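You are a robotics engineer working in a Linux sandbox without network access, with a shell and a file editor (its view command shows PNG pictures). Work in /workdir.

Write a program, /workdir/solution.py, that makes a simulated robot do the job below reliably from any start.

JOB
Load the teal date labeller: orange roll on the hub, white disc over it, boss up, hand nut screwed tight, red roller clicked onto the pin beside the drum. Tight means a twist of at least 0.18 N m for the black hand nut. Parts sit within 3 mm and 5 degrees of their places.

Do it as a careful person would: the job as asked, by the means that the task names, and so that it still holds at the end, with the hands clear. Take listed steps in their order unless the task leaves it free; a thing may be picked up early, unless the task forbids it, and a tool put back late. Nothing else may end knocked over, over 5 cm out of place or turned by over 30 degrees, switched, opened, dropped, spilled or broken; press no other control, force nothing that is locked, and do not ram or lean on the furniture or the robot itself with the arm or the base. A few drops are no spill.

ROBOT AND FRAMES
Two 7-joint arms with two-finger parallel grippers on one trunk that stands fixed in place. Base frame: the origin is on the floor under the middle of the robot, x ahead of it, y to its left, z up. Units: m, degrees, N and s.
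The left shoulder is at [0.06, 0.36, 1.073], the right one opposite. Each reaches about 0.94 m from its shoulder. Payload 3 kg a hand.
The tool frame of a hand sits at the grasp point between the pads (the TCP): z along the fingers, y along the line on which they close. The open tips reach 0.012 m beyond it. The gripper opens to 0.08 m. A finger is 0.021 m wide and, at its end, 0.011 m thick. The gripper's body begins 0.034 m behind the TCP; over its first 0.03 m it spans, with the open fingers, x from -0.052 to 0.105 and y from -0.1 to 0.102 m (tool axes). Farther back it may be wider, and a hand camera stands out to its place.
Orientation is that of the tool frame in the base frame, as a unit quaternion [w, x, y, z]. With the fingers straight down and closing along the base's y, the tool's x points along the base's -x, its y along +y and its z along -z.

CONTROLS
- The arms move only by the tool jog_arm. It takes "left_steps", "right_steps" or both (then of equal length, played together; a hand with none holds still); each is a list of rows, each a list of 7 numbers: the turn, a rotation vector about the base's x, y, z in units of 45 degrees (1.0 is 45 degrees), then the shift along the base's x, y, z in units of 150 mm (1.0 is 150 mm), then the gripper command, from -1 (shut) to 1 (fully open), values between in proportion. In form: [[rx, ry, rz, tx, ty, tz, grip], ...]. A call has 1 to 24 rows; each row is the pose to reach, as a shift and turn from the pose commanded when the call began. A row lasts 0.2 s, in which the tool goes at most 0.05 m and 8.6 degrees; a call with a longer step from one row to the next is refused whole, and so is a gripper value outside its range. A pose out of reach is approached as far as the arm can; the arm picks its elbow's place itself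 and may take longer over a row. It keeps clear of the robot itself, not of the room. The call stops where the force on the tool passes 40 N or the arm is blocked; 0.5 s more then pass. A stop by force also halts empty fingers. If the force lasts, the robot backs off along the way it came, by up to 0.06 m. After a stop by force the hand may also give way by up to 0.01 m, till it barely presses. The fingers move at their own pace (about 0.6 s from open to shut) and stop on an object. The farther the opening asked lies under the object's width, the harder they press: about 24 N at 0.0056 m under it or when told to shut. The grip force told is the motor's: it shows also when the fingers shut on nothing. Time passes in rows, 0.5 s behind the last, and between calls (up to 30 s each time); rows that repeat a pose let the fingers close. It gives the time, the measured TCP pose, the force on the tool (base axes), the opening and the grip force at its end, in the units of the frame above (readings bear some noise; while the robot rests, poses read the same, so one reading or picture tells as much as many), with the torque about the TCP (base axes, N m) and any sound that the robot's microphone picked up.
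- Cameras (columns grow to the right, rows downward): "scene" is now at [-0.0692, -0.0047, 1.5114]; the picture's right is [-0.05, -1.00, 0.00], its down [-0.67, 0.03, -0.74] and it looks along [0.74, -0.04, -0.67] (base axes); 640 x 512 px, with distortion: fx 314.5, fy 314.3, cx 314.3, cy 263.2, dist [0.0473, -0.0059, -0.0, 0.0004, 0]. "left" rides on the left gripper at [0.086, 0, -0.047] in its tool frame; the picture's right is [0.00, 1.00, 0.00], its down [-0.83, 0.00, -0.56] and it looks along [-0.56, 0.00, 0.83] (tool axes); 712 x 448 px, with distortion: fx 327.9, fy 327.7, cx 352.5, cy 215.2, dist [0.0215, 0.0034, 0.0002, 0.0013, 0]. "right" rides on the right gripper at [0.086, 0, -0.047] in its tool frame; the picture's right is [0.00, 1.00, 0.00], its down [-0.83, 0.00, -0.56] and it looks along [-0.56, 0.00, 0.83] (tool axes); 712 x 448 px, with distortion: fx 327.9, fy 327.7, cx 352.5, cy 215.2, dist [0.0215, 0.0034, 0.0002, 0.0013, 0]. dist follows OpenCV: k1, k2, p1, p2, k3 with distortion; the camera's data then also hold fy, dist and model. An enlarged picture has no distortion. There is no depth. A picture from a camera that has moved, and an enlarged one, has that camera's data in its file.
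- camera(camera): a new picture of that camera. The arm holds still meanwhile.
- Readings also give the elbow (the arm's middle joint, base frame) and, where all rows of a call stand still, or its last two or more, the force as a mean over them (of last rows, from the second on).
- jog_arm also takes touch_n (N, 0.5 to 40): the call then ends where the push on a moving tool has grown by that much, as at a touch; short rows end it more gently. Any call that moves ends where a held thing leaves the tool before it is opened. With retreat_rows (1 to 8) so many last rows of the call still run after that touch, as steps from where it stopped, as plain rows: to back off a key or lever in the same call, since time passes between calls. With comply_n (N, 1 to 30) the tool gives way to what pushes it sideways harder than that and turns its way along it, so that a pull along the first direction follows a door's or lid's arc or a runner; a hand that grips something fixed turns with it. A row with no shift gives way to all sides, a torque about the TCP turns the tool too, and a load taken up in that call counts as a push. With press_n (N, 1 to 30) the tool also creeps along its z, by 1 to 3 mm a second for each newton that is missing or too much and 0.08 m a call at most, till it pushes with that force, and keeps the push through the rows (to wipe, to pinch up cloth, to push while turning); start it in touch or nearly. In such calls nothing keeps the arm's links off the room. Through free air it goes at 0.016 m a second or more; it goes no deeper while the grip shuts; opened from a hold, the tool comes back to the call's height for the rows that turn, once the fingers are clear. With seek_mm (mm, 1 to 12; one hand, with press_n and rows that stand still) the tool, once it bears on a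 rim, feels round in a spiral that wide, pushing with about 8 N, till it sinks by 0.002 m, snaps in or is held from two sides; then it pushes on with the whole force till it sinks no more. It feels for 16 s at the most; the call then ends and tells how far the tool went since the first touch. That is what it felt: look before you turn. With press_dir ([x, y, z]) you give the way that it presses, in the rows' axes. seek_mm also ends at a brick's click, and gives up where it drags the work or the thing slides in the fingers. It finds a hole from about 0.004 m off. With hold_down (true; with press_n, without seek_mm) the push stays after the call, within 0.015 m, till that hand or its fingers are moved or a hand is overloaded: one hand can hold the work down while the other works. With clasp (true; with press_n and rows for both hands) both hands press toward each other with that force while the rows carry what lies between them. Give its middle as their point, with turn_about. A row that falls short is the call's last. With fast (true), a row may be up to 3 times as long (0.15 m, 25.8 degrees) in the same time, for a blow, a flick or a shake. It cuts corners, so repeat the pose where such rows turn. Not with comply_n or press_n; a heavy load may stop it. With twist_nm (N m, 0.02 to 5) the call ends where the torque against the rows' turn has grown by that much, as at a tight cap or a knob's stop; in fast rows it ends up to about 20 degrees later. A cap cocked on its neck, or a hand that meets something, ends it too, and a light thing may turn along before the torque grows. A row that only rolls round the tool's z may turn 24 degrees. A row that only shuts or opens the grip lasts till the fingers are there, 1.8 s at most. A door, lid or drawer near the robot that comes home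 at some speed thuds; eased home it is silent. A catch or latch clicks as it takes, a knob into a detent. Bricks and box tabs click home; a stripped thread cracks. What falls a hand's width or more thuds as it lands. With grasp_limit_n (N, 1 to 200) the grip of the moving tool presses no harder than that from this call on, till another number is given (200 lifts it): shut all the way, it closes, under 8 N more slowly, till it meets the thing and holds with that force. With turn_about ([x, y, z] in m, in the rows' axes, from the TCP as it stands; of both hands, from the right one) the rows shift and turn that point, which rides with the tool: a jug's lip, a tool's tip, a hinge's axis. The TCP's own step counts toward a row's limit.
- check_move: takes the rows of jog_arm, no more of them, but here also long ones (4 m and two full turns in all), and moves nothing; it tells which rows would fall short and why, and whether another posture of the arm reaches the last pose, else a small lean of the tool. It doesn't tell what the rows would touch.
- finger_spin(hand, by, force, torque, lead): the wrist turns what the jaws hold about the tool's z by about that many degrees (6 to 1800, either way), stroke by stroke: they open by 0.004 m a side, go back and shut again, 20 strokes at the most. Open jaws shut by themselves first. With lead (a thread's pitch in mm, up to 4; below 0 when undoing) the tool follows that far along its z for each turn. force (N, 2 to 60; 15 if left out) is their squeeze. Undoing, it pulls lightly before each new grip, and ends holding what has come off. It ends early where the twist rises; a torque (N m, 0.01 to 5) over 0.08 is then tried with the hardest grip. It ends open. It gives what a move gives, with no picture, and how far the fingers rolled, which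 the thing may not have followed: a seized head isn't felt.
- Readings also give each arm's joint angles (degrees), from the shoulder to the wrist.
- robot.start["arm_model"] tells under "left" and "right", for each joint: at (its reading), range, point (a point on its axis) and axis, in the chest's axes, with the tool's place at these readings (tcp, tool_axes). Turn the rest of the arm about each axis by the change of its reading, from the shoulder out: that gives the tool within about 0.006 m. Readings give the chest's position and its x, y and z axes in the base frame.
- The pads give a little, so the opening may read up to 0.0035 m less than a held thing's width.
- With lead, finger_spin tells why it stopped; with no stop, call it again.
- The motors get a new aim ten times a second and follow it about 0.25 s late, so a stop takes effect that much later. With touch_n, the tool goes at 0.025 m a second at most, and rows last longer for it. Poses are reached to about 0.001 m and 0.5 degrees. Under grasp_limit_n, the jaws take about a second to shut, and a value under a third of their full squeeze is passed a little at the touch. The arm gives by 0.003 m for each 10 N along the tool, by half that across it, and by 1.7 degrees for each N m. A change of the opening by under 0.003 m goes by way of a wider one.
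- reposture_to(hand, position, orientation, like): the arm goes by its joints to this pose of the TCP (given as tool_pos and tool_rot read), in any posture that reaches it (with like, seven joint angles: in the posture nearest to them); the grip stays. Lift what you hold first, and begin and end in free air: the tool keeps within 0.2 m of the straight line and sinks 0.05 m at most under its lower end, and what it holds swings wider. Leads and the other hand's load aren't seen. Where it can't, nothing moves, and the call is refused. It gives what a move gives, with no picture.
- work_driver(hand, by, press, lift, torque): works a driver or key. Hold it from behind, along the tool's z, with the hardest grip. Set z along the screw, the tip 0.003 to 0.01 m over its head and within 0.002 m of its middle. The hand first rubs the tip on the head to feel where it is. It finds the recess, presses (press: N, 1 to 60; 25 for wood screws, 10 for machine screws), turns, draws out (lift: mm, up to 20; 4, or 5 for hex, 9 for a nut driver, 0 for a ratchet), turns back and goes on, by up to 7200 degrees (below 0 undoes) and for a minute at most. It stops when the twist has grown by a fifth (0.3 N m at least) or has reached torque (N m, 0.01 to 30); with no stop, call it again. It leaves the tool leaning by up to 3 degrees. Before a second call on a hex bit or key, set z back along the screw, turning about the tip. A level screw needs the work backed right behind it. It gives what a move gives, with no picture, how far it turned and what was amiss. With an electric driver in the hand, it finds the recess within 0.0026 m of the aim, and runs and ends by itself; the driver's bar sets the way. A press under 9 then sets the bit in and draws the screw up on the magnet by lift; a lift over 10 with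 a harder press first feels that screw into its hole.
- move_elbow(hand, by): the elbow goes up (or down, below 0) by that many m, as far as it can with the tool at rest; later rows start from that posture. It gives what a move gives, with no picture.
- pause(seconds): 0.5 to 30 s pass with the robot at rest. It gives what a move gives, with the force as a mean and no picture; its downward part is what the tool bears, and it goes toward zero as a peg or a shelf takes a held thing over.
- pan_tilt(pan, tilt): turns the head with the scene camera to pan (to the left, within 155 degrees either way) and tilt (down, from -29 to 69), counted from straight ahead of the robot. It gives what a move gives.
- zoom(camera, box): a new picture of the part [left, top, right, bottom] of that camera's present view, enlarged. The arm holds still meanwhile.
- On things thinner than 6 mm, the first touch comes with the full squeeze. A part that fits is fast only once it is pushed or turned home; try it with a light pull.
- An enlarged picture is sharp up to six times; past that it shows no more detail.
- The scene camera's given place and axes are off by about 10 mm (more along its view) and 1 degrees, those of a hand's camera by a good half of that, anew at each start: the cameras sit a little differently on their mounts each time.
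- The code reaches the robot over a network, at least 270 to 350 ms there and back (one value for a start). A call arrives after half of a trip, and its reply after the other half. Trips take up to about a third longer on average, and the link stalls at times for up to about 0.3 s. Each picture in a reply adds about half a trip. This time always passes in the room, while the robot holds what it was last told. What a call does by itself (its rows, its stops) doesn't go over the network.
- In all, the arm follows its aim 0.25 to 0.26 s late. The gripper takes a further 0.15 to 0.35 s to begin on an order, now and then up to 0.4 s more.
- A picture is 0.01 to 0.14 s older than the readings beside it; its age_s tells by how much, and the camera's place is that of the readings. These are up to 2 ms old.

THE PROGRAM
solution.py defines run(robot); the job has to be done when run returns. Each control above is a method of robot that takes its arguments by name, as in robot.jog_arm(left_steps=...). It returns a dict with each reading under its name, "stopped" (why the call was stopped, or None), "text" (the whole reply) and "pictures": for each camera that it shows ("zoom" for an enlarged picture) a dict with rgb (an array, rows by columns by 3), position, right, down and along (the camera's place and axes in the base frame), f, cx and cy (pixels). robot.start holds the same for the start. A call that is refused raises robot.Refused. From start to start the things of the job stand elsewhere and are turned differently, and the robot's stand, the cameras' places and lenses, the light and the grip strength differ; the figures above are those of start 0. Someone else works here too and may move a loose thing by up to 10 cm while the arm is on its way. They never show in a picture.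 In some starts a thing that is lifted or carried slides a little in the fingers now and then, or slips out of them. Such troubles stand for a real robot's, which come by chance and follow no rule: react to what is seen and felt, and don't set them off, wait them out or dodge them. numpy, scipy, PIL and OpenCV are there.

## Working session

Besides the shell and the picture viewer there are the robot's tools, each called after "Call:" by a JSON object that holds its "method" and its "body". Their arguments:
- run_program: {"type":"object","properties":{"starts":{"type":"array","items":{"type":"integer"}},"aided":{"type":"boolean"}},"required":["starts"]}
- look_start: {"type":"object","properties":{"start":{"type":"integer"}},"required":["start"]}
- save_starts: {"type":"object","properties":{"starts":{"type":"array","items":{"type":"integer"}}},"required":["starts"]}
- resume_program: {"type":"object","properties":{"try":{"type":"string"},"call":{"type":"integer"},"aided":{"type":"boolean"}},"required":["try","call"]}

Start 0 reads:
time: 0.0
left_tool_pos: [0.4944, 0.1954, 1.1759]
left_tool_rot: [0.0, 0.0, 1.0, 0.0]
left_force: [-0.1, 0.0, -0.1]
left_wrist_torque: [0.0, 0.01, 0.03]
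left_finger_gap: 0.0799
left_grip_force: 0.1
left_joint angles: [10.1, -17.6, 9.3, 121.9, 2.9, 75.6, 18.3]
left_elbow: [0.0408, 0.348, 1.3983]
right_tool_pos: [0.5662, -0.2772, 1.1371]
right_tool_rot: [0.0, 0.0, 1.0, 0.0]
right_force: [0.0, 0.3, -0.2]
right_wrist_torque: [0.01, 0.03, 0.0]
right_finger_gap: 0.0801
right_grip_force: 0.1
right_joint angles: [5.6, -8.3, 3.5, 118.3, 0.5, 70.0, 8.8]
right_elbow: [0.0928, -0.3521, 1.3997]
chest position: [0.0, 0.0002, 1.073]
chest axes: [[1.0, 0.0, 0.0], [0.0, 1.0, 0.0], [0.0, 0.0, 1.0]]
head pan, tilt: [-2.9, 41.9]
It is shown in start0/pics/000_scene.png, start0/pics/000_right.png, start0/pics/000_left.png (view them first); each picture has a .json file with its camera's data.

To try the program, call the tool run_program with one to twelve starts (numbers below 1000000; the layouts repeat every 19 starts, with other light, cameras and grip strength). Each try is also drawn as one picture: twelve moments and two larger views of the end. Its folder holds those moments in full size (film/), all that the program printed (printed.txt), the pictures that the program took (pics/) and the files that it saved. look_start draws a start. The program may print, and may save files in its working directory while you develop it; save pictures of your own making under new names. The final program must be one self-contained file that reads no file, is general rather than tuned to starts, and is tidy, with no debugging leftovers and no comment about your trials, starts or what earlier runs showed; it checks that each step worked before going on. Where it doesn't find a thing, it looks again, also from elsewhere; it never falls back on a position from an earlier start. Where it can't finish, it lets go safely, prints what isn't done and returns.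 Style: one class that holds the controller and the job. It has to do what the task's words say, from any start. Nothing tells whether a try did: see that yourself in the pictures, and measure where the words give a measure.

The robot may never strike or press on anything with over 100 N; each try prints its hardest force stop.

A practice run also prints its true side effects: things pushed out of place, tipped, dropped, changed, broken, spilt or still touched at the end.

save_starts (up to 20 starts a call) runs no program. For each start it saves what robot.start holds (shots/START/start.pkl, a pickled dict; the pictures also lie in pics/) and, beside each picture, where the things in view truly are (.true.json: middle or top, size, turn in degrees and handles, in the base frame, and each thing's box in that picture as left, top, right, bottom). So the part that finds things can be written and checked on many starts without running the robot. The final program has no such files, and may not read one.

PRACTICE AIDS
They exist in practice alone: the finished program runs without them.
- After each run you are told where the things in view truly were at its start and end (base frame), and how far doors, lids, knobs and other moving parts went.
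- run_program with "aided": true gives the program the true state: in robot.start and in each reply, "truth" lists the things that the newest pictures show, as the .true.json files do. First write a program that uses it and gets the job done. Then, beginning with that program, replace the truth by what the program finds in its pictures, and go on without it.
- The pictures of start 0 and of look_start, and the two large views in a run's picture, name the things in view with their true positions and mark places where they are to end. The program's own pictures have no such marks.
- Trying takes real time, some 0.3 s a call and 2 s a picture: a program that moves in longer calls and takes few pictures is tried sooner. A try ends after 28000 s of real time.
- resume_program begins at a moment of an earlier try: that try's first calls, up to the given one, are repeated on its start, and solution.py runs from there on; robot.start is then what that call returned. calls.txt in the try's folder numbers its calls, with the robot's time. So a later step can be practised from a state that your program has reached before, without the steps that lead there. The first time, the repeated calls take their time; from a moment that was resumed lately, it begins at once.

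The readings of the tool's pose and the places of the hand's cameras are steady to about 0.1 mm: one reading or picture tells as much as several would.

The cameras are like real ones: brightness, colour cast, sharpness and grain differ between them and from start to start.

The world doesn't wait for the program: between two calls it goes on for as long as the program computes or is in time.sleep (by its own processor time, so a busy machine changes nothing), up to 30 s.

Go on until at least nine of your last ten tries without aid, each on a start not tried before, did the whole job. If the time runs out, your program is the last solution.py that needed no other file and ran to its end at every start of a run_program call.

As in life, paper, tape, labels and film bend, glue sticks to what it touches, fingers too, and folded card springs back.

```bash
cd /workdir; ls -laR . | head -50; cat start0/pics/*.json; nproc; free -g; python3 -V; pip list 2>/dev/null
```

```text
.:
total 16
drwxr-xr-x  4 agent agent 4096 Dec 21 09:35 .
drwxr-xr-x 22 root  root  4096 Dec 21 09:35 ..
drwxr-xr-x  2 agent agent 4096 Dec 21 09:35 pics
drwxr-xr-x  3 agent agent 4096 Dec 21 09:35 start0

./pics:
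total 8
drwxr-xr-x 2 agent agent 4096 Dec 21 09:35 .
drwxr-xr-x 4 agent agent 4096 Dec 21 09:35 ..

./start0:
total 12
drwxr-xr-x 3 agent agent 4096 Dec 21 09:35 .
drwxr-xr-x 4 agent agent 4096 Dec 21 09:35 ..
drwxr-xr-x 2 agent agent 4096 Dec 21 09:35 pics

./start0/pics:
total 1104
drwxr-xr-x 2 agent agent   4096 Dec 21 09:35 .
drwxr-xr-x 3 agent agent   4096 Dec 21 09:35 ..
-rw-r--r-- 1 agent agent    268 Jan  1  1970 000_left.json
-rw-r--r-- 1 agent agent 367229 Jan  1  1970 000_left.png
-rw-r--r-- 1 agent agent    271 Jan  1  1970 000_right.json
-rw-r--r-- 1 agent agent 353621 Jan  1  1970 000_right.png
-rw-r--r-- 1 agent agent    277 Jan  1  1970 000_scene.json
-rw-r--r-- 1 agent agent 381177 Jan  1  1970 000_scene.png
{"position": [0.4094, 0.1973, 1.2237], "right": [-0.0015, 1.0, 0.0002], "down": [0.827, 0.0011, 0.5622], "along": [0.5622, 0.001, -0.827], "f": 327.9, "cx": 352.5, "cy": 215.2, "fy": 327.7, "dist": [0.0215, 0.0034, 0.0002, 0.0013, 0], "model": "radial", "age_s": 0.11}{"position": [0.481, -0.2762, 1.1842], "right": [-0.0012, 1.0, 0.0003], "down": [0.8267, 0.0008, 0.5627], "along": [0.5627, 0.001, -0.8267], "f": 327.9, "cx": 352.5, "cy": 215.2, "fy": 327.7, "dist": [0.0215, 0.0034, 0.0002, 0.0013, 0], "model": "radial", "age_s": 0.089}{"position": [-0.0692, -0.0047, 1.5114], "right": [-0.0498, -0.9988, 0.0], "down": [-0.6673, 0.0333, -0.7441], "along": [0.7431, -0.0371, -0.6681], "f": 314.5, "cx": 314.3, "cy": 263.2, "fy": 314.3, "dist": [0.0473, -0.0059, -0.0, 0.0004, 0], "model": "radial", "age_s": 0.113}2
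               total        used        free      shared  buff/cache   available
Mem:               3           0           3           0           0           3
Swap:              0           0           0
Python 3.13.15
```

View /workdir/start0/pics/000_scene.png

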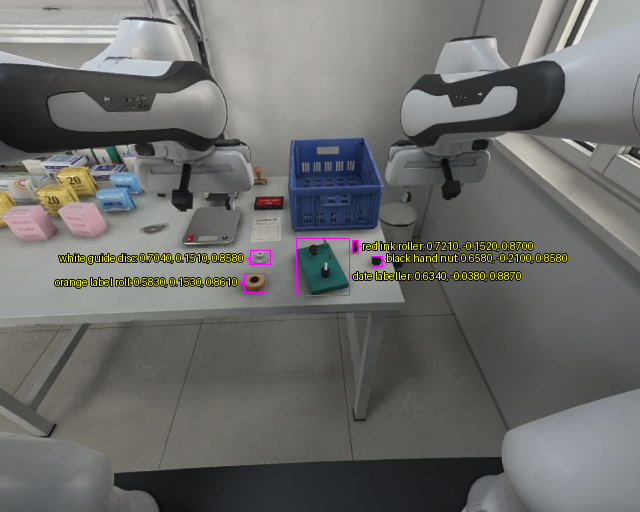

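View /workdir/start0/pics/000_right.png

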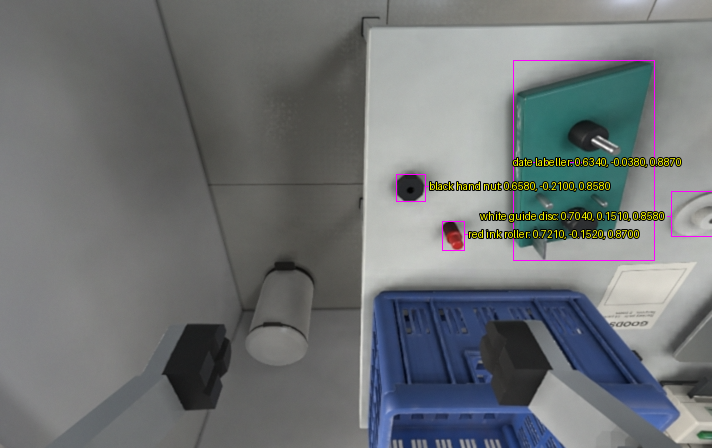

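View /workdir/start0/pics/000_left.png

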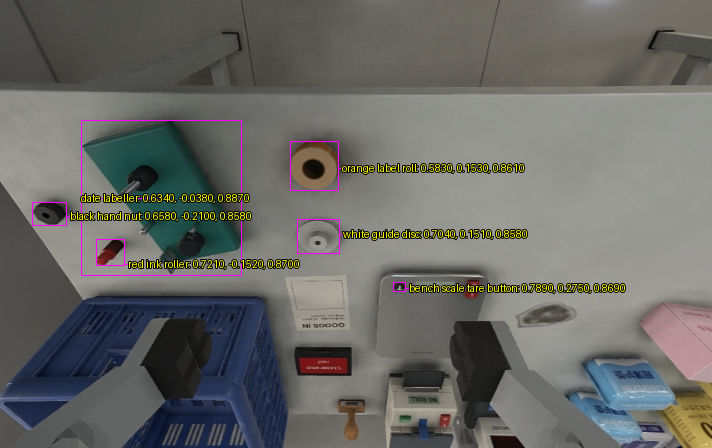

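Call:
{"method": "save_starts", "body": {"starts": [0,1,2,3,4,5,6,7,8,9,10,11,12,13,14,15,16,17,18]}}

```text
shots/0: start.pkl, pics/000_scene.true.json, pics/000_right.true.json, pics/000_left.true.json
shots/1: start.pkl, pics/000_scene.true.json, pics/000_right.true.json, pics/000_left.true.json
shots/2: start.pkl, pics/000_scene.true.json, pics/000_right.true.json, pics/000_left.true.json
shots/3: start.pkl, pics/000_scene.true.json, pics/000_right.true.json, pics/000_left.true.json
shots/4: start.pkl, pics/000_scene.true.json, pics/000_right.true.json, pics/000_left.true.json
shots/5: start.pkl, pics/000_scene.true.json, pics/000_right.true.json, pics/000_left.true.json
shots/6: start.pkl, pics/000_scene.true.json, pics/000_right.true.json, pics/000_left.true.json
shots/7: start.pkl, pics/000_scene.true.json, pics/000_right.true.json, pics/000_left.true.json
shots/8: start.pkl, pics/000_scene.true.json, pics/000_right.true.json, pics/000_left.true.json
shots/9: start.pkl, pics/000_scene.true.json, pics/000_right.true.json, pics/000_left.true.json
shots/10: start.pkl, pics/000_scene.true.json, pics/000_right.true.json, pics/000_left.true.json
shots/11: start.pkl, pics/000_scene.true.json, pics/000_right.true.json, pics/000_left.true.json
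shots/12: start.pkl, pics/000_scene.true.json, pics/000_right.true.json, pics/000_left.true.json
shots/13: start.pkl, pics/000_scene.true.json, pics/000_right.true.json, pics/000_left.true.json
shots/14: start.pkl, pics/000_scene.true.json, pics/000_right.true.json, pics/000_left.true.json
shots/15: start.pkl, pics/000_scene.true.json, pics/000_right.true.json, pics/000_left.true.json
shots/16: start.pkl, pics/000_scene.true.json, pics/000_right.true.json, pics/000_left.true.json
shots/17: start.pkl, pics/000_scene.true.json, pics/000_right.true.json, pics/000_left.true.json
shots/18: start.pkl, pics/000_scene.true.json, pics/000_right.true.json, pics/000_left.true.json
```

```bash
cd /workdir; ls -R . | head -60; python3 -c "import cv2, scipy, numpy, PIL; print(cv2.__version__, scipy.__version__, numpy.__version__)"; python3 -c "import matplotlib"
```

```text
.:
pics
shots
start0

./pics:

./shots:
0
1
10
11
12
13
14
15
16
17
18
2
3
4
5
6
7
8
9

./shots/0:
pics
start.pkl

./shots/0/pics:
000_left.json
000_left.png
000_left.true.json
000_right.json
000_right.png
000_right.true.json
000_scene.json
000_scene.png
000_scene.true.json

./shots/1:
pics
start.pkl

./shots/1/pics:
000_left.json
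000_left.png
000_left.true.json
000_right.json
000_right.png
000_right.true.json
000_scene.json
000_scene.png
000_scene.true.json

./shots/10:
pics
4.12.0 1.16.1 2.3.5Traceback (most recent call last):
  File "<string>", line 1, in <module>
    import matplotlib
ModuleNotFoundError: No module named 'matplotlib'
```

```bash
cd /workdir; cat shots/0/pics/000_scene.true.json; echo; cat shots/0/pics/000_left.true.json; echo; python3 -c "
import pickle
s=pickle.load(open('shots/0/start.pkl','rb'))
for k,v in s.items():
    if k=='pictures':
        for c,p in v.items(): print(c,{a:(b if a!='rgb' else b.shape) for a,b in p.items()})
    else: print(repr(k),v)
"
```

```text
{"time_s": 0.0, "things": [{"name": "date labeller", "centre": [0.634, -0.038, 0.887], "size": [0.19, 0.11, 0.074], "yaw": 14.0, "tilt": 0, "foot_top_z": [0.85, 0.924], "box": [296, 238, 349, 295]}, {"name": "orange label roll", "centre": [0.583, 0.153, 0.861], "size": [0.056, 0.056, 0.022], "yaw": 45.0, "tilt": 0, "foot_top_z": [0.85, 0.872], "box": [244, 273, 265, 292]}, {"name": "white guide disc", "centre": [0.704, 0.151, 0.858], "size": [0.062, 0.062, 0.016], "yaw": -52.0, "tilt": 0, "foot_top_z": [0.85, 0.866], "box": [250, 250, 270, 264]}, {"name": "black hand nut", "centre": [0.658, -0.21, 0.858], "size": [0.032, 0.032, 0.017], "yaw": 68.0, "tilt": 0, "foot_top_z": [0.85, 0.867], "box": [371, 256, 382, 266]}, {"name": "red ink roller", "centre": [0.721, -0.152, 0.87], "size": [0.019, 0.019, 0.04], "yaw": -10.0, "tilt": 0, "foot_top_z": [0.85, 0.89], "box": [352, 240, 358, 253]}, {"name": "bench scale tare button", "centre": [0.789, 0.275, 0.869], "handles": [[0.789, 0.275, 0.871]], "moves": "slides", "axis": [0.0, 0.0, -1.0], "now": -0.0, "shut_open": [0.0, 0.002]}]}
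{"time_s": 0.0, "things": [{"name": "date labeller", "centre": [0.634, -0.038, 0.887], "size": [0.19, 0.11, 0.074], "yaw": 14.0, "tilt": 0, "foot_top_z": [0.85, 0.924], "box": [81, 120, 241, 275]}, {"name": "orange label roll", "centre": [0.583, 0.153, 0.861], "size": [0.056, 0.056, 0.022], "yaw": 45.0, "tilt": 0, "foot_top_z": [0.85, 0.872], "box": [290, 141, 338, 190]}, {"name": "white guide disc", "centre": [0.704, 0.151, 0.858], "size": [0.062, 0.062, 0.016], "yaw": -52.0, "tilt": 0, "foot_top_z": [0.85, 0.866], "box": [297, 219, 339, 253]}, {"name": "black hand nut", "centre": [0.658, -0.21, 0.858], "size": [0.032, 0.032, 0.017], "yaw": 68.0, "tilt": 0, "foot_top_z": [0.85, 0.867], "box": [32, 202, 66, 225]}, {"name": "red ink roller", "centre": [0.721, -0.152, 0.87], "size": [0.019, 0.019, 0.04], "yaw": -10.0, "tilt": 0, "foot_top_z": [0.85, 0.89], "box": [96, 239, 124, 265]}, {"name": "bench scale tare button", "centre": [0.789, 0.275, 0.869], "handles": [[0.789, 0.275, 0.871]], "moves": "slides", "axis": [0.0, 0.0, -1.0], "now": -0.0, "shut_open": [0.0, 0.002], "box": [393, 282, 405, 291]}]}
'stopped' None
'text' time: 0.0
left_tool_pos: [0.4944, 0.1954, 1.1759]
left_tool_rot: [0.0, 0.0, 1.0, 0.0]
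left_force: [-0.1, 0.0, -0.1]
left_wrist_torque: [0.0, 0.01, 0.03]
left_finger_gap: 0.0799
left_grip_force: 0.1
left_joint angles: [10.1, -17.6, 9.3, 121.9, 2.9, 75.6, 18.3]
left_elbow: [0.0408, 0.348, 1.3983]
right_tool_pos: [0.5662, -0.2772, 1.1371]
right_tool_rot: [0.0, 0.0, 1.0, 0.0]
right_force: [0.0, 0.3, -0.2]
right_wrist_torque: [0.01, 0.03, 0.0]
right_finger_gap: 0.0801
right_grip_force: 0.1
right_joint angles: [5.6, -8.3, 3.5, 118.3, 0.5, 70.0, 8.8]
right_elbow: [0.0928, -0.3521, 1.3997]
chest position: [0.0, 0.0002, 1.073]
chest axes: [[1.0, 0.0, 0.0], [0.0, 1.0, 0.0], [0.0, 0.0, 1.0]]
head pan, tilt: [-2.9, 41.9]
'time' 0.0
'left_tool_pos' [0.4944, 0.1954, 1.1759]
'left_tool_rot' [0.0, 0.0, 1.0, 0.0]
'left_force' [-0.1, 0.0, -0.1]
'left_wrist_torque' [0.0, 0.01, 0.03]
'left_finger_gap' 0.0799
'left_grip_force' 0.1
'left_joint angles' [10.1, -17.6, 9.3, 121.9, 2.9, 75.6, 18.3]
'left_elbow' [0.0408, 0.348, 1.3983]
'right_tool_pos' [0.5662, -0.2772, 1.1371]
'right_tool_rot' [0.0, 0.0, 1.0, 0.0]
'right_force' [0.0, 0.3, -0.2]
'right_wrist_torque' [0.01, 0.03, 0.0]
'right_finger_gap' 0.0801
'right_grip_force' 0.1
'right_joint angles' [5.6, -8.3, 3.5, 118.3, 0.5, 70.0, 8.8]
'right_elbow' [0.0928, -0.3521, 1.3997]
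'chest position' [0.0, 0.0002, 1.073]
'chest axes' [[1.0, 0.0, 0.0], [0.0, 1.0, 0.0], [0.0, 0.0, 1.0]]
'head pan, tilt' [-2.9, 41.9]
scene {'position': array([-0.0692, -0.0047,  1.5114]), 'right': array([-0.0498, -0.9988,  0.    ]), 'down': array([-0.6673,  0.0333, -0.7441]), 'along': array([ 0.7431, -0.0371, -0.6681]), 'f': 314.5, 'cx': 314.3, 'cy': 263.2, 'fy': 314.3, 'dist': array([ 0.0473, -0.0059, -0.    ,  0.0004,  0.    ]), 'model': 'radial', 'age_s': 0.113, 'rgb': (512, 640, 3)}
right {'position': array([ 0.481 , -0.2762,  1.1842]), 'right': array([-1.2e-03,  1.0e+00,  3.0e-04]), 'down': array([8.267e-01, 8.000e-04, 5.627e-01]), 'along': array([ 0.5627,  0.001 , -0.8267]), 'f': 327.9, 'cx': 352.5, 'cy': 215.2, 'fy': 327.7, 'dist': array([0.0215, 0.0034, 0.0002, 0.0013, 0.    ]), 'model': 'radial', 'age_s': 0.089, 'rgb': (448, 712, 3)}
left {'position': array([0.4094, 0.1973, 1.2237]), 'right': array([-1.5e-03,  1.0e+00,  2.0e-04]), 'down': array([0.827 , 0.0011, 0.5622]), 'along': array([ 0.5622,  0.001 , -0.827 ]), 'f': 327.9, 'cx': 352.5, 'cy': 215.2, 'fy': 327.7, 'dist': array([0.0215, 0.0034, 0.0002, 0.0013, 0.    ]), 'model': 'radial', 'age_s': 0.11, 'rgb': (448, 712, 3)}
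'arm_model' {'left': {'at': [10.13, -17.64, 9.29, 121.87, 2.9, 75.57, 18.27], 'range': [[-164.0, 164.0], [-99.0, 99.0], [-164.0, 164.0], [6.0, 174.0], [-164.0, 164.0], [-33.0, 179.0], [-209.0, 119.0]], 'point': [[0.06, 0.36, 0.0], [0.06, 0.36, 0.0], [-0.0343, 0.3768, 0.3011], [0.0398, 0.3501, 0.3258], [0.4111, 0.2231, 0.3099], [0.4111, 0.2231, 0.3099], [0.4947, 0.1955, 0.2029]], 'axis': [[0.0, 0.0, -1.0], [0.1759, 0.9844, 0.0], [0.2983, -0.0533, -0.953], [0.325, 0.9444, 0.0489], [-0.9196, 0.3036, 0.2493], [0.3135, 0.9496, 0.0], [0.0001, 0.0, 1.0]], 'slides': [False, False, False, False, False, False, False], 'tcp': [0.4946, 0.1955, 0.1029], 'tool_axes': [[-1.0, -0.0001, 0.0001], [-0.0001, 1.0, 0.0], [-0.0001, 0.0, -1.0]]}, 'right': {'at': [5.62, -8.35, 3.45, 118.29, 0.53, 70.03, 8.85], 'range': [[-164.0, 164.0], [-99.0, 99.0], [-164.0, 164.0], [6.0, 174.0], [-164.0, 164.0], [-33.0, 179.0], [-209.0, 119.0]], 'point': [[0.06, -0.36, 0.0], [0.06, -0.36, 0.0], [0.0144, -0.3645, 0.3127], [0.095, -0.3516, 0.3246], [0.4793, -0.291, 0.2711], [0.4793, -0.291, 0.2711], [0.5663, -0.2774, 0.1641]], 'axis': [[0.0, 0.0, 1.0], [-0.0978, 0.9952, 0.0], [-0.1444, -0.0142, 0.9894], [-0.157, 0.9876, -0.0087], [0.9287, 0.1446, -0.3414], [-0.1538, 0.9881, 0.0], [0.0001, 0.0, -1.0]], 'slides': [False, False, False, False, False, False, False], 'tcp': [0.5663, -0.2774, 0.0641], 'tool_axes': [[-1.0, 0.0, -0.0001], [0.0, 1.0, 0.0], [0.0001, 0.0, -1.0]]}}
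```

```bash
cd /workdir; mkdir -p tmp; cat > tmp/mont.py <<'E'
import cv2,numpy as np,sys
ims=[]
for i in range(19):
    im=cv2.imread(f'shots/{i}/pics/000_scene.png')
    im=im[120:380,120:520].copy()
    cv2.putText(im,str(i),(5,20),0,0.7,(0,255,255),2)
    ims.append(im)
ims.append(np.zeros_like(ims[0]))
cv2.imwrite('tmp/m.png',np.vstack([np.hstack(ims[r*4:r*4+4]) for r in range(5)]))
E
python3 tmp/mont.py
```

```text
(no output)
```

View /workdir/tmp/m.png

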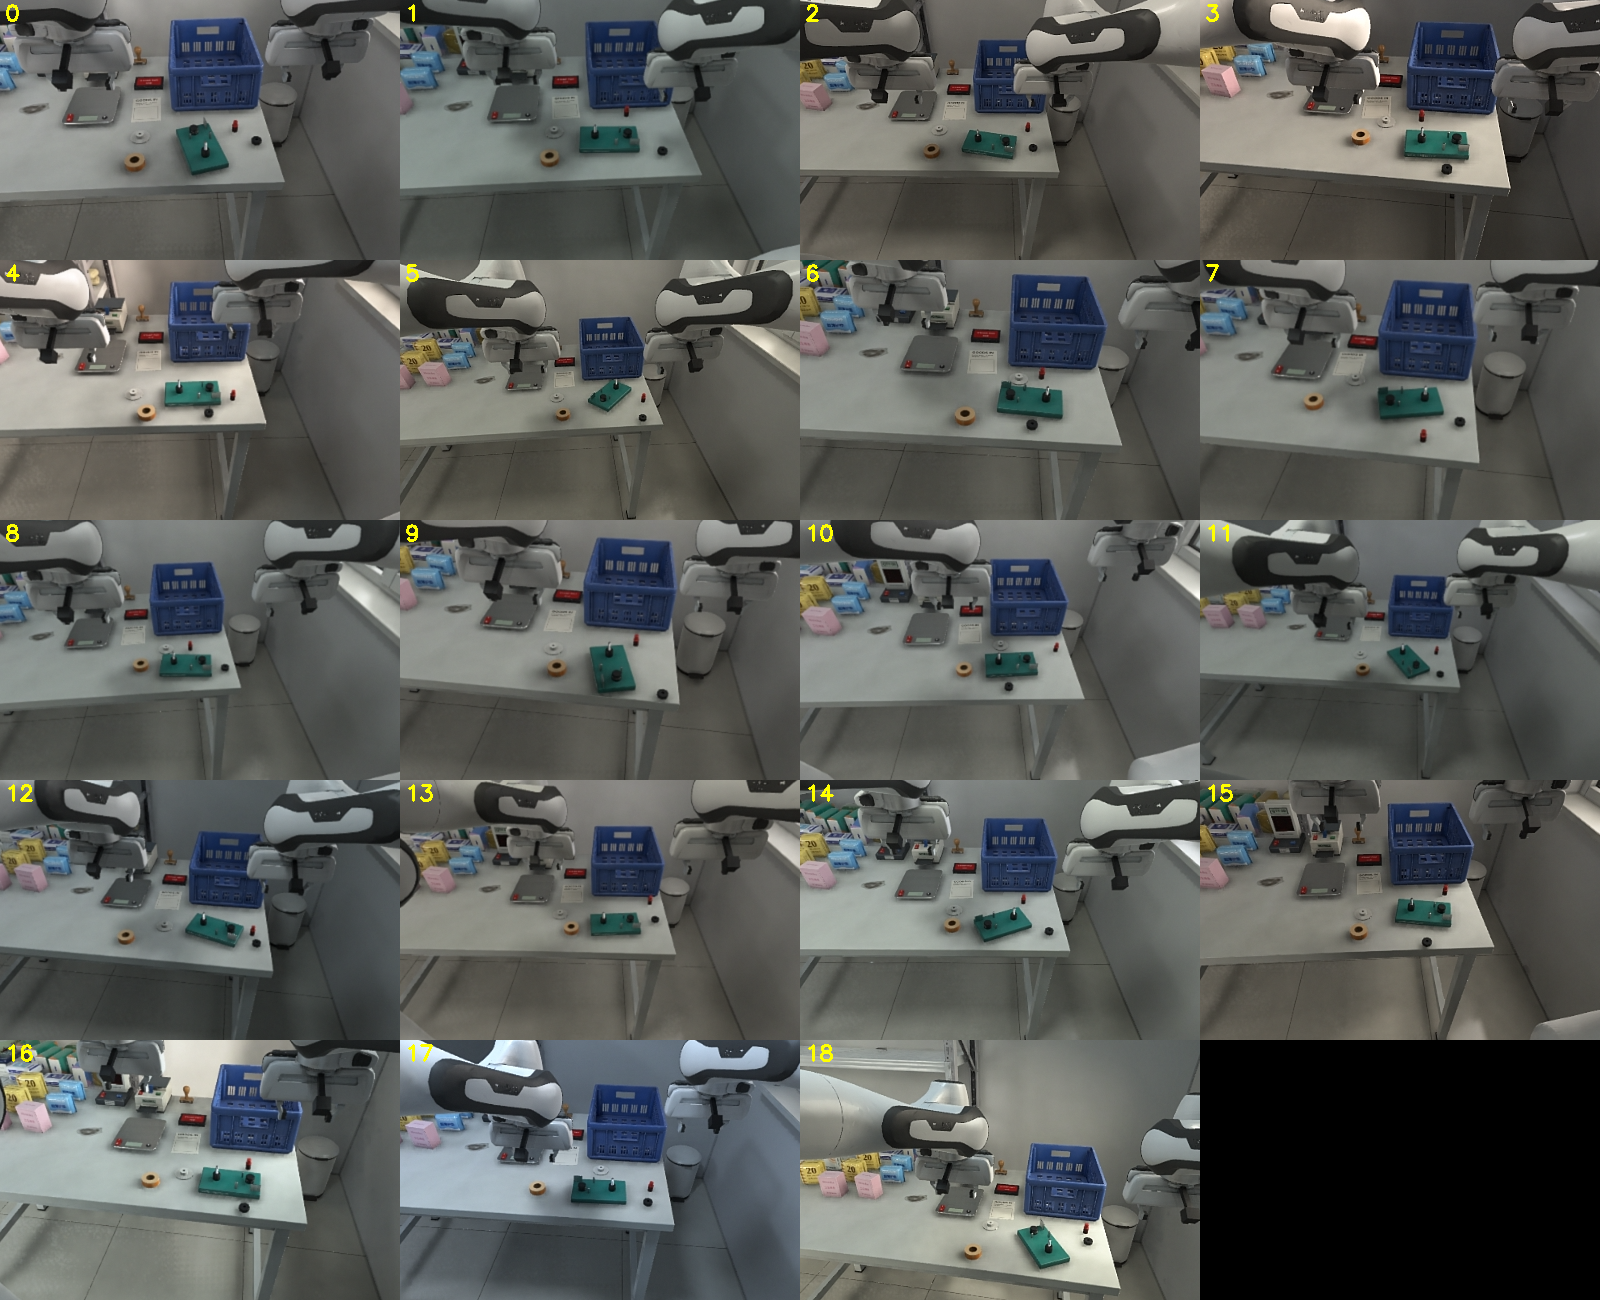

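```bash
cd /workdir; cat > tmp/lst.py <<'E'
import json,pickle,numpy as np
for i in range(19):
    T={}
    for c in ('scene','left','right'):
        for t in json.load(open(f'shots/{i}/pics/000_{c}.true.json'))['things']: T[t['name']]=t
    s=pickle.load(open(f'shots/{i}/start.pkl','rb'))
    print(i,s['left_tool_pos'],s['right_tool_pos'],s['left_tool_rot'],s['right_tool_rot'],s['head pan, tilt'], s['chest position'])
    for k,t in T.items():
        if 'size' in t: print('    ',k,t['centre'],t['size'],t['yaw'],t['tilt'],t['foot_top_z'])
        else: print('    ',k,t['centre'])
    p=s['pictures']; print('    f',[ (c,p[c]['f'],p[c]['rgb'].shape) for c in p])
E
python3 tmp/lst.py
```

```text
0 [0.4944, 0.1954, 1.1759] [0.5662, -0.2772, 1.1371] [0.0, 0.0, 1.0, 0.0] [0.0, 0.0, 1.0, 0.0] [-2.9, 41.9] [0.0, 0.0002, 1.073]
     date labeller [0.634, -0.038, 0.887] [0.19, 0.11, 0.074] 14.0 0 [0.85, 0.924]
     orange label roll [0.583, 0.153, 0.861] [0.056, 0.056, 0.022] 45.0 0 [0.85, 0.872]
     white guide disc [0.704, 0.151, 0.858] [0.062, 0.062, 0.016] -52.0 0 [0.85, 0.866]
     black hand nut [0.658, -0.21, 0.858] [0.032, 0.032, 0.017] 68.0 0 [0.85, 0.867]
     red ink roller [0.721, -0.152, 0.87] [0.019, 0.019, 0.04] -10.0 0 [0.85, 0.89]
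     bench scale tare button [0.789, 0.275, 0.869]
    f [('scene', 314.5, (512, 640, 3)), ('right', 327.9, (448, 712, 3)), ('left', 327.9, (448, 712, 3))]
1 [0.5438, 0.1413, 1.1297] [0.4986, -0.263, 1.0992] [0.0, 0.0, 1.0, 0.0] [0.0, 0.0, 1.0, 0.0] [-3.3, 43.6] [-0.0001, 0.0001, 1.0731]
     date labeller [0.605, -0.1, 0.887] [0.19, 0.11, 0.074] -93.0 0 [0.85, 0.924]
     orange label roll [0.532, 0.089, 0.861] [0.056, 0.056, 0.022] 68.0 0 [0.85, 0.872]
     white guide disc [0.662, 0.08, 0.858] [0.062, 0.062, 0.016] -30.0 0 [0.85, 0.866]
     black hand nut [0.543, -0.262, 0.858] [0.032, 0.032, 0.017] -119.0 0 [0.85, 0.867]
     red ink roller [0.74, -0.176, 0.87] [0.019, 0.019, 0.04] -135.0 0 [0.85, 0.89]
     bench scale tare button [0.739, 0.175, 0.869]
     scale power switch [0.739, 0.288, 0.872]
     goods-in card [0.805, 0.045, 0.85] [0.1, 0.14, 0.001] -87.0 0 [0.85, 0.851]
     bench scale [0.825, 0.23, 0.859] [0.17, 0.22, 0.018] -90.0 0 [0.85, 0.868]
    f [('scene', 293.2, (512, 640, 3)), ('right', 327.9, (448, 712, 3)), ('left', 327.9, (448, 712, 3))]
2 [0.4842, 0.2578, 1.1512] [0.5321, -0.1389, 1.1125] [0.0, 0.0, 1.0, 0.0] [0.0, 0.0, 1.0, 0.0] [1.1, 42.3] [-0.0002, 0.0001, 1.0732]
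     date labeller [0.623, 0.033, 0.887] [0.19, 0.11, 0.074] -101.0 0 [0.85, 0.924]
     orange label roll [0.583, 0.244, 0.861] [0.056, 0.056, 0.022] -98.0 0 [0.85, 0.872]
     white guide disc [0.712, 0.24, 0.858] [0.062, 0.062, 0.016] 68.0 0 [0.85, 0.866]
     black hand nut [0.606, -0.128, 0.858] [0.032, 0.032, 0.017] 84.0 0 [0.85, 0.867]
     red ink roller [0.717, -0.117, 0.87] [0.019, 0.019, 0.04] 125.0 0 [0.85, 0.89]
     bench scale tare button [0.789, 0.325, 0.869]
    f [('scene', 255.7, (512, 640, 3)), ('right', 327.9, (448, 712, 3)), ('left', 327.9, (448, 712, 3))]
3 [0.5492, 0.2349, 1.1065] [0.5681, -0.2119, 1.0956] [0.0, 0.0, 1.0, 0.0] [0.0, 0.0, 1.0, 0.0] [7.6, 40.8] [-0.0001, -0.0, 1.0729]
     date labeller [0.693, -0.006, 0.887] [0.19, 0.11, 0.074] -87.0 0 [0.85, 0.924]
     orange label roll [0.703, 0.231, 0.861] [0.056, 0.056, 0.022] -132.0 0 [0.85, 0.872]
     white guide disc [0.802, 0.165, 0.858] [0.062, 0.062, 0.016] 104.0 1 [0.85, 0.867]
     black hand nut [0.591, -0.04, 0.858] [0.032, 0.032, 0.017] 154.0 0 [0.85, 0.867]
     red ink roller [0.827, 0.047, 0.87] [0.019, 0.019, 0.04] -63.0 0 [0.85, 0.89]
     bench scale tare button [0.839, 0.325, 0.869]
     scale power switch [0.839, 0.438, 0.872]
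     goods-in card [0.891, 0.212, 0.85] [0.1, 0.14, 0.001] -84.0 0 [0.85, 0.851]
    f [('scene', 327.5, (512, 640, 3)), ('right', 327.9, (448, 712, 3)), ('left', 327.9, (448, 712, 3))]
4 [0.5082, 0.2753, 1.1078] [0.5351, -0.1729, 1.1525] [0.0, 0.0, 1.0, 0.0] [0.0, 0.0, 1.0, 0.0] [-1.7, 44.2] [0.0, 0.0, 1.0729]
     date labeller [0.635, -0.027, 0.887] [0.19, 0.11, 0.074] -89.0 0 [0.85, 0.924]
     orange label roll [0.547, 0.123, 0.861] [0.056, 0.056, 0.022] 72.0 0 [0.85, 0.872]
     white guide disc [0.649, 0.178, 0.858] [0.062, 0.062, 0.016] -104.0 0 [0.85, 0.866]
     black hand nut [0.54, -0.078, 0.858] [0.032, 0.032, 0.017] 167.0 0 [0.85, 0.867]
     red ink roller [0.615, -0.166, 0.87] [0.019, 0.019, 0.04] -17.0 0 [0.85, 0.89]
     bench scale tare button [0.789, 0.275, 0.869]
     scale power switch [0.789, 0.388, 0.872]
     bench scale [0.875, 0.33, 0.859] [0.17, 0.22, 0.018] -90.0 0 [0.85, 0.868]
    f [('scene', 274.3, (512, 640, 3)), ('right', 327.9, (448, 712, 3)), ('left', 327.9, (448, 712, 3))]
5 [0.565, 0.1573, 1.1471] [0.5306, -0.2771, 1.1447] [0.0, 0.0, 1.0, 0.0] [0.0, 0.0, 1.0, 0.0] [-4.8, 39.0] [-0.0001, 0.0001, 1.0727]
     date labeller [0.791, -0.121, 0.887] [0.19, 0.11, 0.074] 139.0 0 [0.85, 0.924]
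     orange label roll [0.677, 0.087, 0.861] [0.056, 0.056, 0.022] 53.0 0 [0.85, 0.872]
     white guide disc [0.803, 0.121, 0.858] [0.062, 0.062, 0.016] -170.0 0 [0.85, 0.866]
     black hand nut [0.632, -0.233, 0.858] [0.032, 0.032, 0.017] 59.0 0 [0.85, 0.867]
     red ink roller [0.749, -0.261, 0.87] [0.019, 0.019, 0.04] 41.0 0 [0.85, 0.89]
     bench scale tare button [0.889, 0.225, 0.869]
    f [('scene', 234.6, (512, 640, 3)), ('right', 327.9, (448, 712, 3)), ('left', 327.9, (448, 712, 3))]
6 [0.5893, 0.2476, 1.1409] [0.4817, -0.2964, 1.1753] [0.0, 0.0, 1.0, 0.0] [0.0, 0.0, 1.0, 0.0] [3.4, 42.8] [0.0, -0.0002, 1.0729]
     date labeller [0.644, -0.068, 0.887] [0.19, 0.11, 0.074] 86.0 0 [0.85, 0.924]
     orange label roll [0.568, 0.119, 0.861] [0.056, 0.056, 0.022] 34.0 0 [0.85, 0.872]
     white guide disc [0.764, -0.033, 0.858] [0.062, 0.062, 0.016] 71.0 0 [0.85, 0.866]
     black hand nut [0.548, -0.071, 0.858] [0.032, 0.032, 0.017] 170.0 0 [0.85, 0.867]
     red ink roller [0.776, -0.109, 0.87] [0.019, 0.019, 0.04] -10.0 0 [0.85, 0.89]
     bench scale tare button [0.789, 0.225, 0.869]
     scale power switch [0.789, 0.338, 0.872]
     bench scale [0.875, 0.28, 0.859] [0.17, 0.22, 0.018] -90.0 0 [0.85, 0.868]
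     goods-in card [0.855, 0.095, 0.85] [0.1, 0.14, 0.001] -87.0 0 [0.85, 0.851]
    f [('scene', 318.3, (512, 640, 3)), ('right', 327.9, (448, 712, 3)), ('left', 327.9, (448, 712, 3))]
7 [0.5468, 0.261, 1.1225] [0.608, -0.1969, 1.1302] [0.0, 0.0, 1.0, 0.0] [0.0, 0.0, 1.0, 0.0] [7.1, 43.3] [0.0002, 0.0002, 1.073]
     date labeller [0.641, 0.039, 0.887] [0.19, 0.11, 0.074] 103.0 0 [0.85, 0.924]
     orange label roll [0.611, 0.33, 0.861] [0.056, 0.056, 0.022] 52.0 0 [0.85, 0.872]
     white guide disc [0.744, 0.229, 0.858] [0.062, 0.062, 0.016] -142.0 1 [0.85, 0.867]
     black hand nut [0.582, -0.111, 0.858] [0.032, 0.032, 0.017] -107.0 0 [0.85, 0.867]
     red ink roller [0.508, -0.01, 0.87] [0.019, 0.019, 0.04] 147.0 0 [0.85, 0.89]
     bench scale tare button [0.739, 0.375, 0.869]
     scale power switch [0.739, 0.488, 0.872]
     goods-in card [0.832, 0.268, 0.85] [0.1, 0.14, 0.001] -87.0 0 [0.85, 0.851]
     bench scale [0.825, 0.43, 0.859] [0.17, 0.22, 0.018] -90.0 0 [0.85, 0.868]
    f [('scene', 321.0, (512, 640, 3)), ('right', 327.9, (448, 712, 3)), ('left', 327.9, (448, 712, 3))]
8 [0.5122, 0.2206, 1.1746] [0.5278, -0.2984, 1.1591] [0.0, 0.0, 1.0, 0.0] [0.0, 0.0, 1.0, 0.0] [-2.9, 41.0] [-0.0001, 0.0, 1.0731]
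     date labeller [0.669, -0.025, 0.887] [0.19, 0.11, 0.074] -96.0 0 [0.85, 0.924]
     orange label roll [0.686, 0.144, 0.861] [0.056, 0.056, 0.022] -50.0 0 [0.85, 0.872]
     white guide disc [0.788, 0.051, 0.858] [0.062, 0.062, 0.016] -85.0 0 [0.85, 0.866]
     black hand nut [0.645, -0.169, 0.858] [0.032, 0.032, 0.017] 6.0 0 [0.85, 0.867]
     red ink roller [0.779, -0.047, 0.87] [0.019, 0.019, 0.04] -13.0 0 [0.85, 0.89]
    f [('scene', 265.7, (512, 640, 3)), ('right', 327.9, (448, 712, 3)), ('left', 327.9, (448, 712, 3))]
9 [0.5066, 0.241, 1.1755] [0.6389, -0.2131, 1.1056] [0.0, 0.0, 1.0, 0.0] [0.0, 0.0, 1.0, 0.0] [7.7, 42.0] [-0.0, 0.0001, 1.0728]
     date labeller [0.66, 0.038, 0.887] [0.19, 0.11, 0.074] -165.0 0 [0.85, 0.924]
     orange label roll [0.637, 0.2, 0.861] [0.056, 0.056, 0.022] -48.0 0 [0.85, 0.872]
     white guide disc [0.739, 0.233, 0.858] [0.062, 0.062, 0.016] -142.0 0 [0.85, 0.866]
     black hand nut [0.571, -0.113, 0.858] [0.032, 0.032, 0.017] 84.0 0 [0.85, 0.867]
     red ink roller [0.797, -0.033, 0.87] [0.019, 0.019, 0.04] 33.0 0 [0.85, 0.89]
    f [('scene', 330.3, (512, 640, 3)), ('right', 327.9, (448, 712, 3)), ('left', 327.9, (448, 712, 3))]
10 [0.5125, 0.1041, 1.1418] [0.574, -0.3601, 1.1927] [0.0, 0.0, 1.0, 0.0] [0.0, 0.0, 1.0, 0.0] [-0.7, 45.7] [-0.0, -0.0, 1.0729]
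     date labeller [0.551, -0.069, 0.887] [0.19, 0.11, 0.074] -87.0 0 [0.85, 0.924]
     orange label roll [0.528, 0.103, 0.861] [0.056, 0.056, 0.022] -37.0 0 [0.85, 0.872]
     white guide disc [0.672, -0.036, 0.858] [0.062, 0.062, 0.016] 80.0 0 [0.85, 0.866]
     black hand nut [0.445, -0.057, 0.858] [0.032, 0.032, 0.017] 146.0 0 [0.85, 0.867]
     red ink roller [0.638, -0.257, 0.87] [0.019, 0.019, 0.04] 176.0 0 [0.85, 0.89]
     bench scale tare button [0.689, 0.225, 0.869]
     goods-in card [0.755, 0.095, 0.85] [0.1, 0.14, 0.001] -87.0 0 [0.85, 0.851]
     scale power switch [0.689, 0.338, 0.872]
     bench scale [0.775, 0.28, 0.859] [0.17, 0.22, 0.018] -90.0 0 [0.85, 0.868]
    f [('scene', 239.2, (512, 640, 3)), ('right', 327.9, (448, 712, 3)), ('left', 327.9, (448, 712, 3))]
11 [0.5105, 0.2249, 1.1665] [0.6091, -0.1935, 1.1651] [0.0, 0.0, 1.0, 0.0] [0.0, 0.0, 1.0, 0.0] [3.4, 40.0] [0.0002, -0.0002, 1.0727]
     date labeller [0.731, 0.002, 0.887] [0.19, 0.11, 0.074] -147.0 0 [0.85, 0.924]
     orange label roll [0.659, 0.188, 0.861] [0.056, 0.056, 0.022] 155.0 0 [0.85, 0.872]
     white guide disc [0.77, 0.218, 0.858] [0.062, 0.062, 0.016] -100.0 0 [0.85, 0.866]
     black hand nut [0.658, -0.134, 0.858] [0.032, 0.032, 0.017] -67.0 0 [0.85, 0.867]
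     red ink roller [0.81, -0.129, 0.87] [0.019, 0.019, 0.04] -148.0 0 [0.85, 0.89]
    f [('scene', 240.4, (512, 640, 3)), ('right', 327.9, (448, 712, 3)), ('left', 327.9, (448, 712, 3))]
12 [0.5857, 0.326, 1.1329] [0.5815, -0.1394, 1.1294] [0.0, 0.0, 1.0, 0.0] [0.0, 0.0, 1.0, 0.0] [7.2, 38.9] [-0.0002, 0.0001, 1.073]
     date labeller [0.716, 0.036, 0.887] [0.19, 0.11, 0.074] -108.0 0 [0.85, 0.924]
     orange label roll [0.635, 0.344, 0.861] [0.056, 0.056, 0.022] 152.0 0 [0.85, 0.872]
     white guide disc [0.724, 0.224, 0.858] [0.062, 0.062, 0.016] -70.0 0 [0.85, 0.866]
     black hand nut [0.662, -0.113, 0.858] [0.032, 0.032, 0.017] 58.0 0 [0.85, 0.867]
     red ink roller [0.719, -0.101, 0.87] [0.019, 0.019, 0.04] -116.0 0 [0.85, 0.89]
     bench scale tare button [0.839, 0.375, 0.869]
     scale power switch [0.839, 0.488, 0.872]
     goods-in card [0.905, 0.245, 0.85] [0.1, 0.14, 0.001] -87.0 0 [0.85, 0.851]
     bench scale [0.925, 0.43, 0.859] [0.17, 0.22, 0.018] -90.0 0 [0.85, 0.868]
    f [('scene', 275.6, (512, 640, 3)), ('right', 327.9, (448, 712, 3)), ('left', 327.9, (448, 712, 3))]
13 [0.6407, 0.1937, 1.1131] [0.4953, -0.2615, 1.1899] [0.0, 0.0, 1.0, 0.0] [0.0, 0.0, 1.0, 0.0] [1.8, 41.6] [0.0001, -0.0001, 1.0731]
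     date labeller [0.637, -0.047, 0.887] [0.19, 0.11, 0.074] -85.0 0 [0.85, 0.924]
     orange label roll [0.609, 0.122, 0.861] [0.056, 0.056, 0.022] 124.0 0 [0.85, 0.872]
     white guide disc [0.701, 0.179, 0.858] [0.062, 0.062, 0.016] 165.0 0 [0.85, 0.866]
     black hand nut [0.672, -0.209, 0.858] [0.032, 0.032, 0.017] 75.0 0 [0.85, 0.867]
     red ink roller [0.786, -0.202, 0.87] [0.019, 0.019, 0.04] 148.0 0 [0.85, 0.89]
     bench scale tare button [0.789, 0.275, 0.869]
     goods-in card [0.855, 0.145, 0.85] [0.1, 0.14, 0.001] -87.0 0 [0.85, 0.851]
     scale power switch [0.789, 0.388, 0.872]
     bench scale [0.875, 0.33, 0.859] [0.17, 0.22, 0.018] -90.0 0 [0.85, 0.868]
     ink pad lid [1.013, 0.145, 0.866]
    f [('scene', 242.8, (512, 640, 3)), ('right', 327.9, (448, 712, 3)), ('left', 327.9, (448, 712, 3))]
14 [0.5313, 0.2059, 1.1979] [0.4983, -0.2756, 1.1203] [0.0, 0.0, 1.0, 0.0] [0.0, 0.0, 1.0, 0.0] [0.7, 43.1] [0.0, 0.0, 1.073]
     date labeller [0.618, -0.031, 0.887] [0.19, 0.11, 0.074] 114.0 0 [0.85, 0.924]
     orange label roll [0.609, 0.153, 0.861] [0.056, 0.056, 0.022] 51.0 0 [0.85, 0.872]
     white guide disc [0.705, 0.159, 0.858] [0.062, 0.062, 0.016] -106.0 0 [0.85, 0.866]
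     black hand nut [0.582, -0.199, 0.858] [0.032, 0.032, 0.017] -89.0 0 [0.85, 0.867]
     red ink roller [0.758, -0.12, 0.87] [0.019, 0.019, 0.04] -38.0 0 [0.85, 0.89]
     bench scale tare button [0.789, 0.275, 0.869]
    f [('scene', 251.9, (512, 640, 3)), ('right', 327.9, (448, 712, 3)), ('left', 327.9, (448, 712, 3))]
15 [0.5713, 0.0881, 1.1996] [0.5491, -0.3261, 1.1794] [0.0, 0.0, 1.0, 0.0] [0.0, 0.0, 1.0, 0.0] [-3.4, 45.4] [0.0, -0.0, 1.0731]
     date labeller [0.606, -0.152, 0.887] [0.19, 0.11, 0.074] -100.0 0 [0.85, 0.924]
     orange label roll [0.526, 0.072, 0.861] [0.056, 0.056, 0.022] 53.0 0 [0.85, 0.872]
     white guide disc [0.619, 0.062, 0.858] [0.062, 0.062, 0.016] 99.0 0 [0.85, 0.866]
     black hand nut [0.471, -0.146, 0.858] [0.032, 0.032, 0.017] 124.0 0 [0.85, 0.867]
     red ink roller [0.72, -0.25, 0.87] [0.019, 0.019, 0.04] 73.0 0 [0.85, 0.89]
     bench scale tare button [0.739, 0.175, 0.869]
     scale power switch [0.739, 0.288, 0.872]
     goods-in card [0.805, 0.045, 0.85] [0.1, 0.14, 0.001] -87.0 0 [0.85, 0.851]
     bench scale [0.825, 0.23, 0.859] [0.17, 0.22, 0.018] -90.0 0 [0.85, 0.868]
    f [('scene', 261.3, (512, 640, 3)), ('right', 327.9, (448, 712, 3)), ('left', 327.9, (448, 712, 3))]
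16 [0.6306, 0.2964, 1.1887] [0.5307, -0.1248, 1.1961] [0.0, 0.0, 1.0, 0.0] [0.0, 0.0, 1.0, 0.0] [7.7, 41.1] [-0.0, -0.0001, 1.073]
     date labeller [0.68, 0.016, 0.887] [0.19, 0.11, 0.074] -92.0 0 [0.85, 0.924]
     orange label roll [0.658, 0.271, 0.861] [0.056, 0.056, 0.022] 70.0 0 [0.85, 0.872]
     white guide disc [0.717, 0.172, 0.858] [0.062, 0.062, 0.016] 144.0 0 [0.85, 0.866]
     black hand nut [0.576, -0.032, 0.858] [0.032, 0.032, 0.017] 173.0 0 [0.85, 0.867]
     red ink roller [0.78, -0.04, 0.87] [0.019, 0.019, 0.04] 55.0 0 [0.85, 0.89]
     bench scale tare button [0.839, 0.325, 0.869]
     scale power switch [0.839, 0.438, 0.872]
     goods-in card [0.905, 0.195, 0.85] [0.1, 0.14, 0.001] -87.0 0 [0.85, 0.851]
     bench scale [0.925, 0.38, 0.859] [0.17, 0.22, 0.018] -90.0 0 [0.85, 0.868]
    f [('scene', 313.4, (512, 640, 3)), ('right', 327.9, (448, 712, 3)), ('left', 327.9, (448, 712, 3))]
17 [0.5261, 0.2055, 1.1016] [0.6307, -0.2278, 1.1519] [0.0, 0.0, 1.0, 0.0] [0.0, 0.0, 1.0, 0.0] [3.9, 39.8] [-0.0001, -0.0001, 1.073]
     date labeller [0.672, 0.041, 0.887] [0.19, 0.11, 0.074] 92.0 0 [0.85, 0.924]
     orange label roll [0.671, 0.261, 0.861] [0.056, 0.056, 0.022] -149.0 0 [0.85, 0.872]
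     white guide disc [0.811, 0.043, 0.858] [0.062, 0.062, 0.016] 121.0 0 [0.85, 0.866]
     black hand nut [0.635, -0.13, 0.858] [0.032, 0.032, 0.017] -58.0 0 [0.85, 0.867]
     red ink roller [0.71, -0.144, 0.87] [0.019, 0.019, 0.04] -135.0 0 [0.85, 0.89]
     bench scale tare button [0.839, 0.325, 0.869]
    f [('scene', 279.9, (512, 640, 3)), ('right', 327.9, (448, 712, 3)), ('left', 327.9, (448, 712, 3))]
18 [0.5784, 0.2251, 1.1458] [0.5613, -0.2929, 1.1411] [0.0, 0.0, 1.0, 0.0] [0.0, 0.0, 1.0, 0.0] [9.5, 28.5] [-0.0002, -0.0001, 1.073]
     date labeller [0.739, -0.025, 0.887] [0.19, 0.11, 0.074] 28.0 0 [0.85, 0.924]
     orange label roll [0.666, 0.205, 0.861] [0.056, 0.056, 0.022] 53.0 0 [0.85, 0.872]
     white guide disc [0.834, 0.175, 0.858] [0.062, 0.062, 0.016] -177.0 0 [0.85, 0.866]
     black hand nut [0.791, -0.186, 0.858] [0.032, 0.032, 0.017] 161.0 0 [0.85, 0.867]
     red ink roller [0.856, -0.185, 0.87] [0.019, 0.019, 0.04] 128.0 0 [0.85, 0.89]
     bench scale tare button [0.889, 0.275, 0.869]
     scale power switch [0.889, 0.388, 0.872]
    f [('scene', 293.6, (512, 640, 3)), ('right', 327.9, (448, 712, 3)), ('left', 327.9, (448, 712, 3))]
```

Call:
{"method": "look_start", "body": {"start": 3}}

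```text
time: 0.0
left_tool_pos: [0.5492, 0.2349, 1.1065]
left_tool_rot: [0.0, 0.0, 1.0, 0.0]
left_force: [-0.2, -0.6, 0.6]
left_wrist_torque: [0.01, -0.03, 0.0]
left_finger_gap: 0.08
left_grip_force: 0.1
left_joint angles: [7.8, -8.8, 6.3, 123.3, 1.1, 65.5, 13.5]
left_elbow: [0.0918, 0.3476, 1.3996]
right_tool_pos: [0.5681, -0.2119, 1.0956]
right_tool_rot: [0.0, 0.0, 1.0, 0.0]
right_force: [-0.1, 0.1, -0.9]
right_wrist_torque: [0.04, 0.01, 0.0]
right_finger_gap: 0.08
right_grip_force: 0.1
right_joint angles: [11.1, -4.2, 5.1, 119.8, 0.4, 64.4, 15.9]
right_elbow: [0.1153, -0.3426, 1.3945]
chest position: [-0.0001, -0.0, 1.0729]
chest axes: [[1.0, -0.0002, 0.0], [0.0002, 1.0, 0.0], [0.0, 0.0, 1.0]]
head pan, tilt: [7.6, 40.8]
pictures: runs/002_start3/pics/000_scene.png, runs/002_start3/pics/000_right.png, runs/002_start3/pics/000_left.png
```

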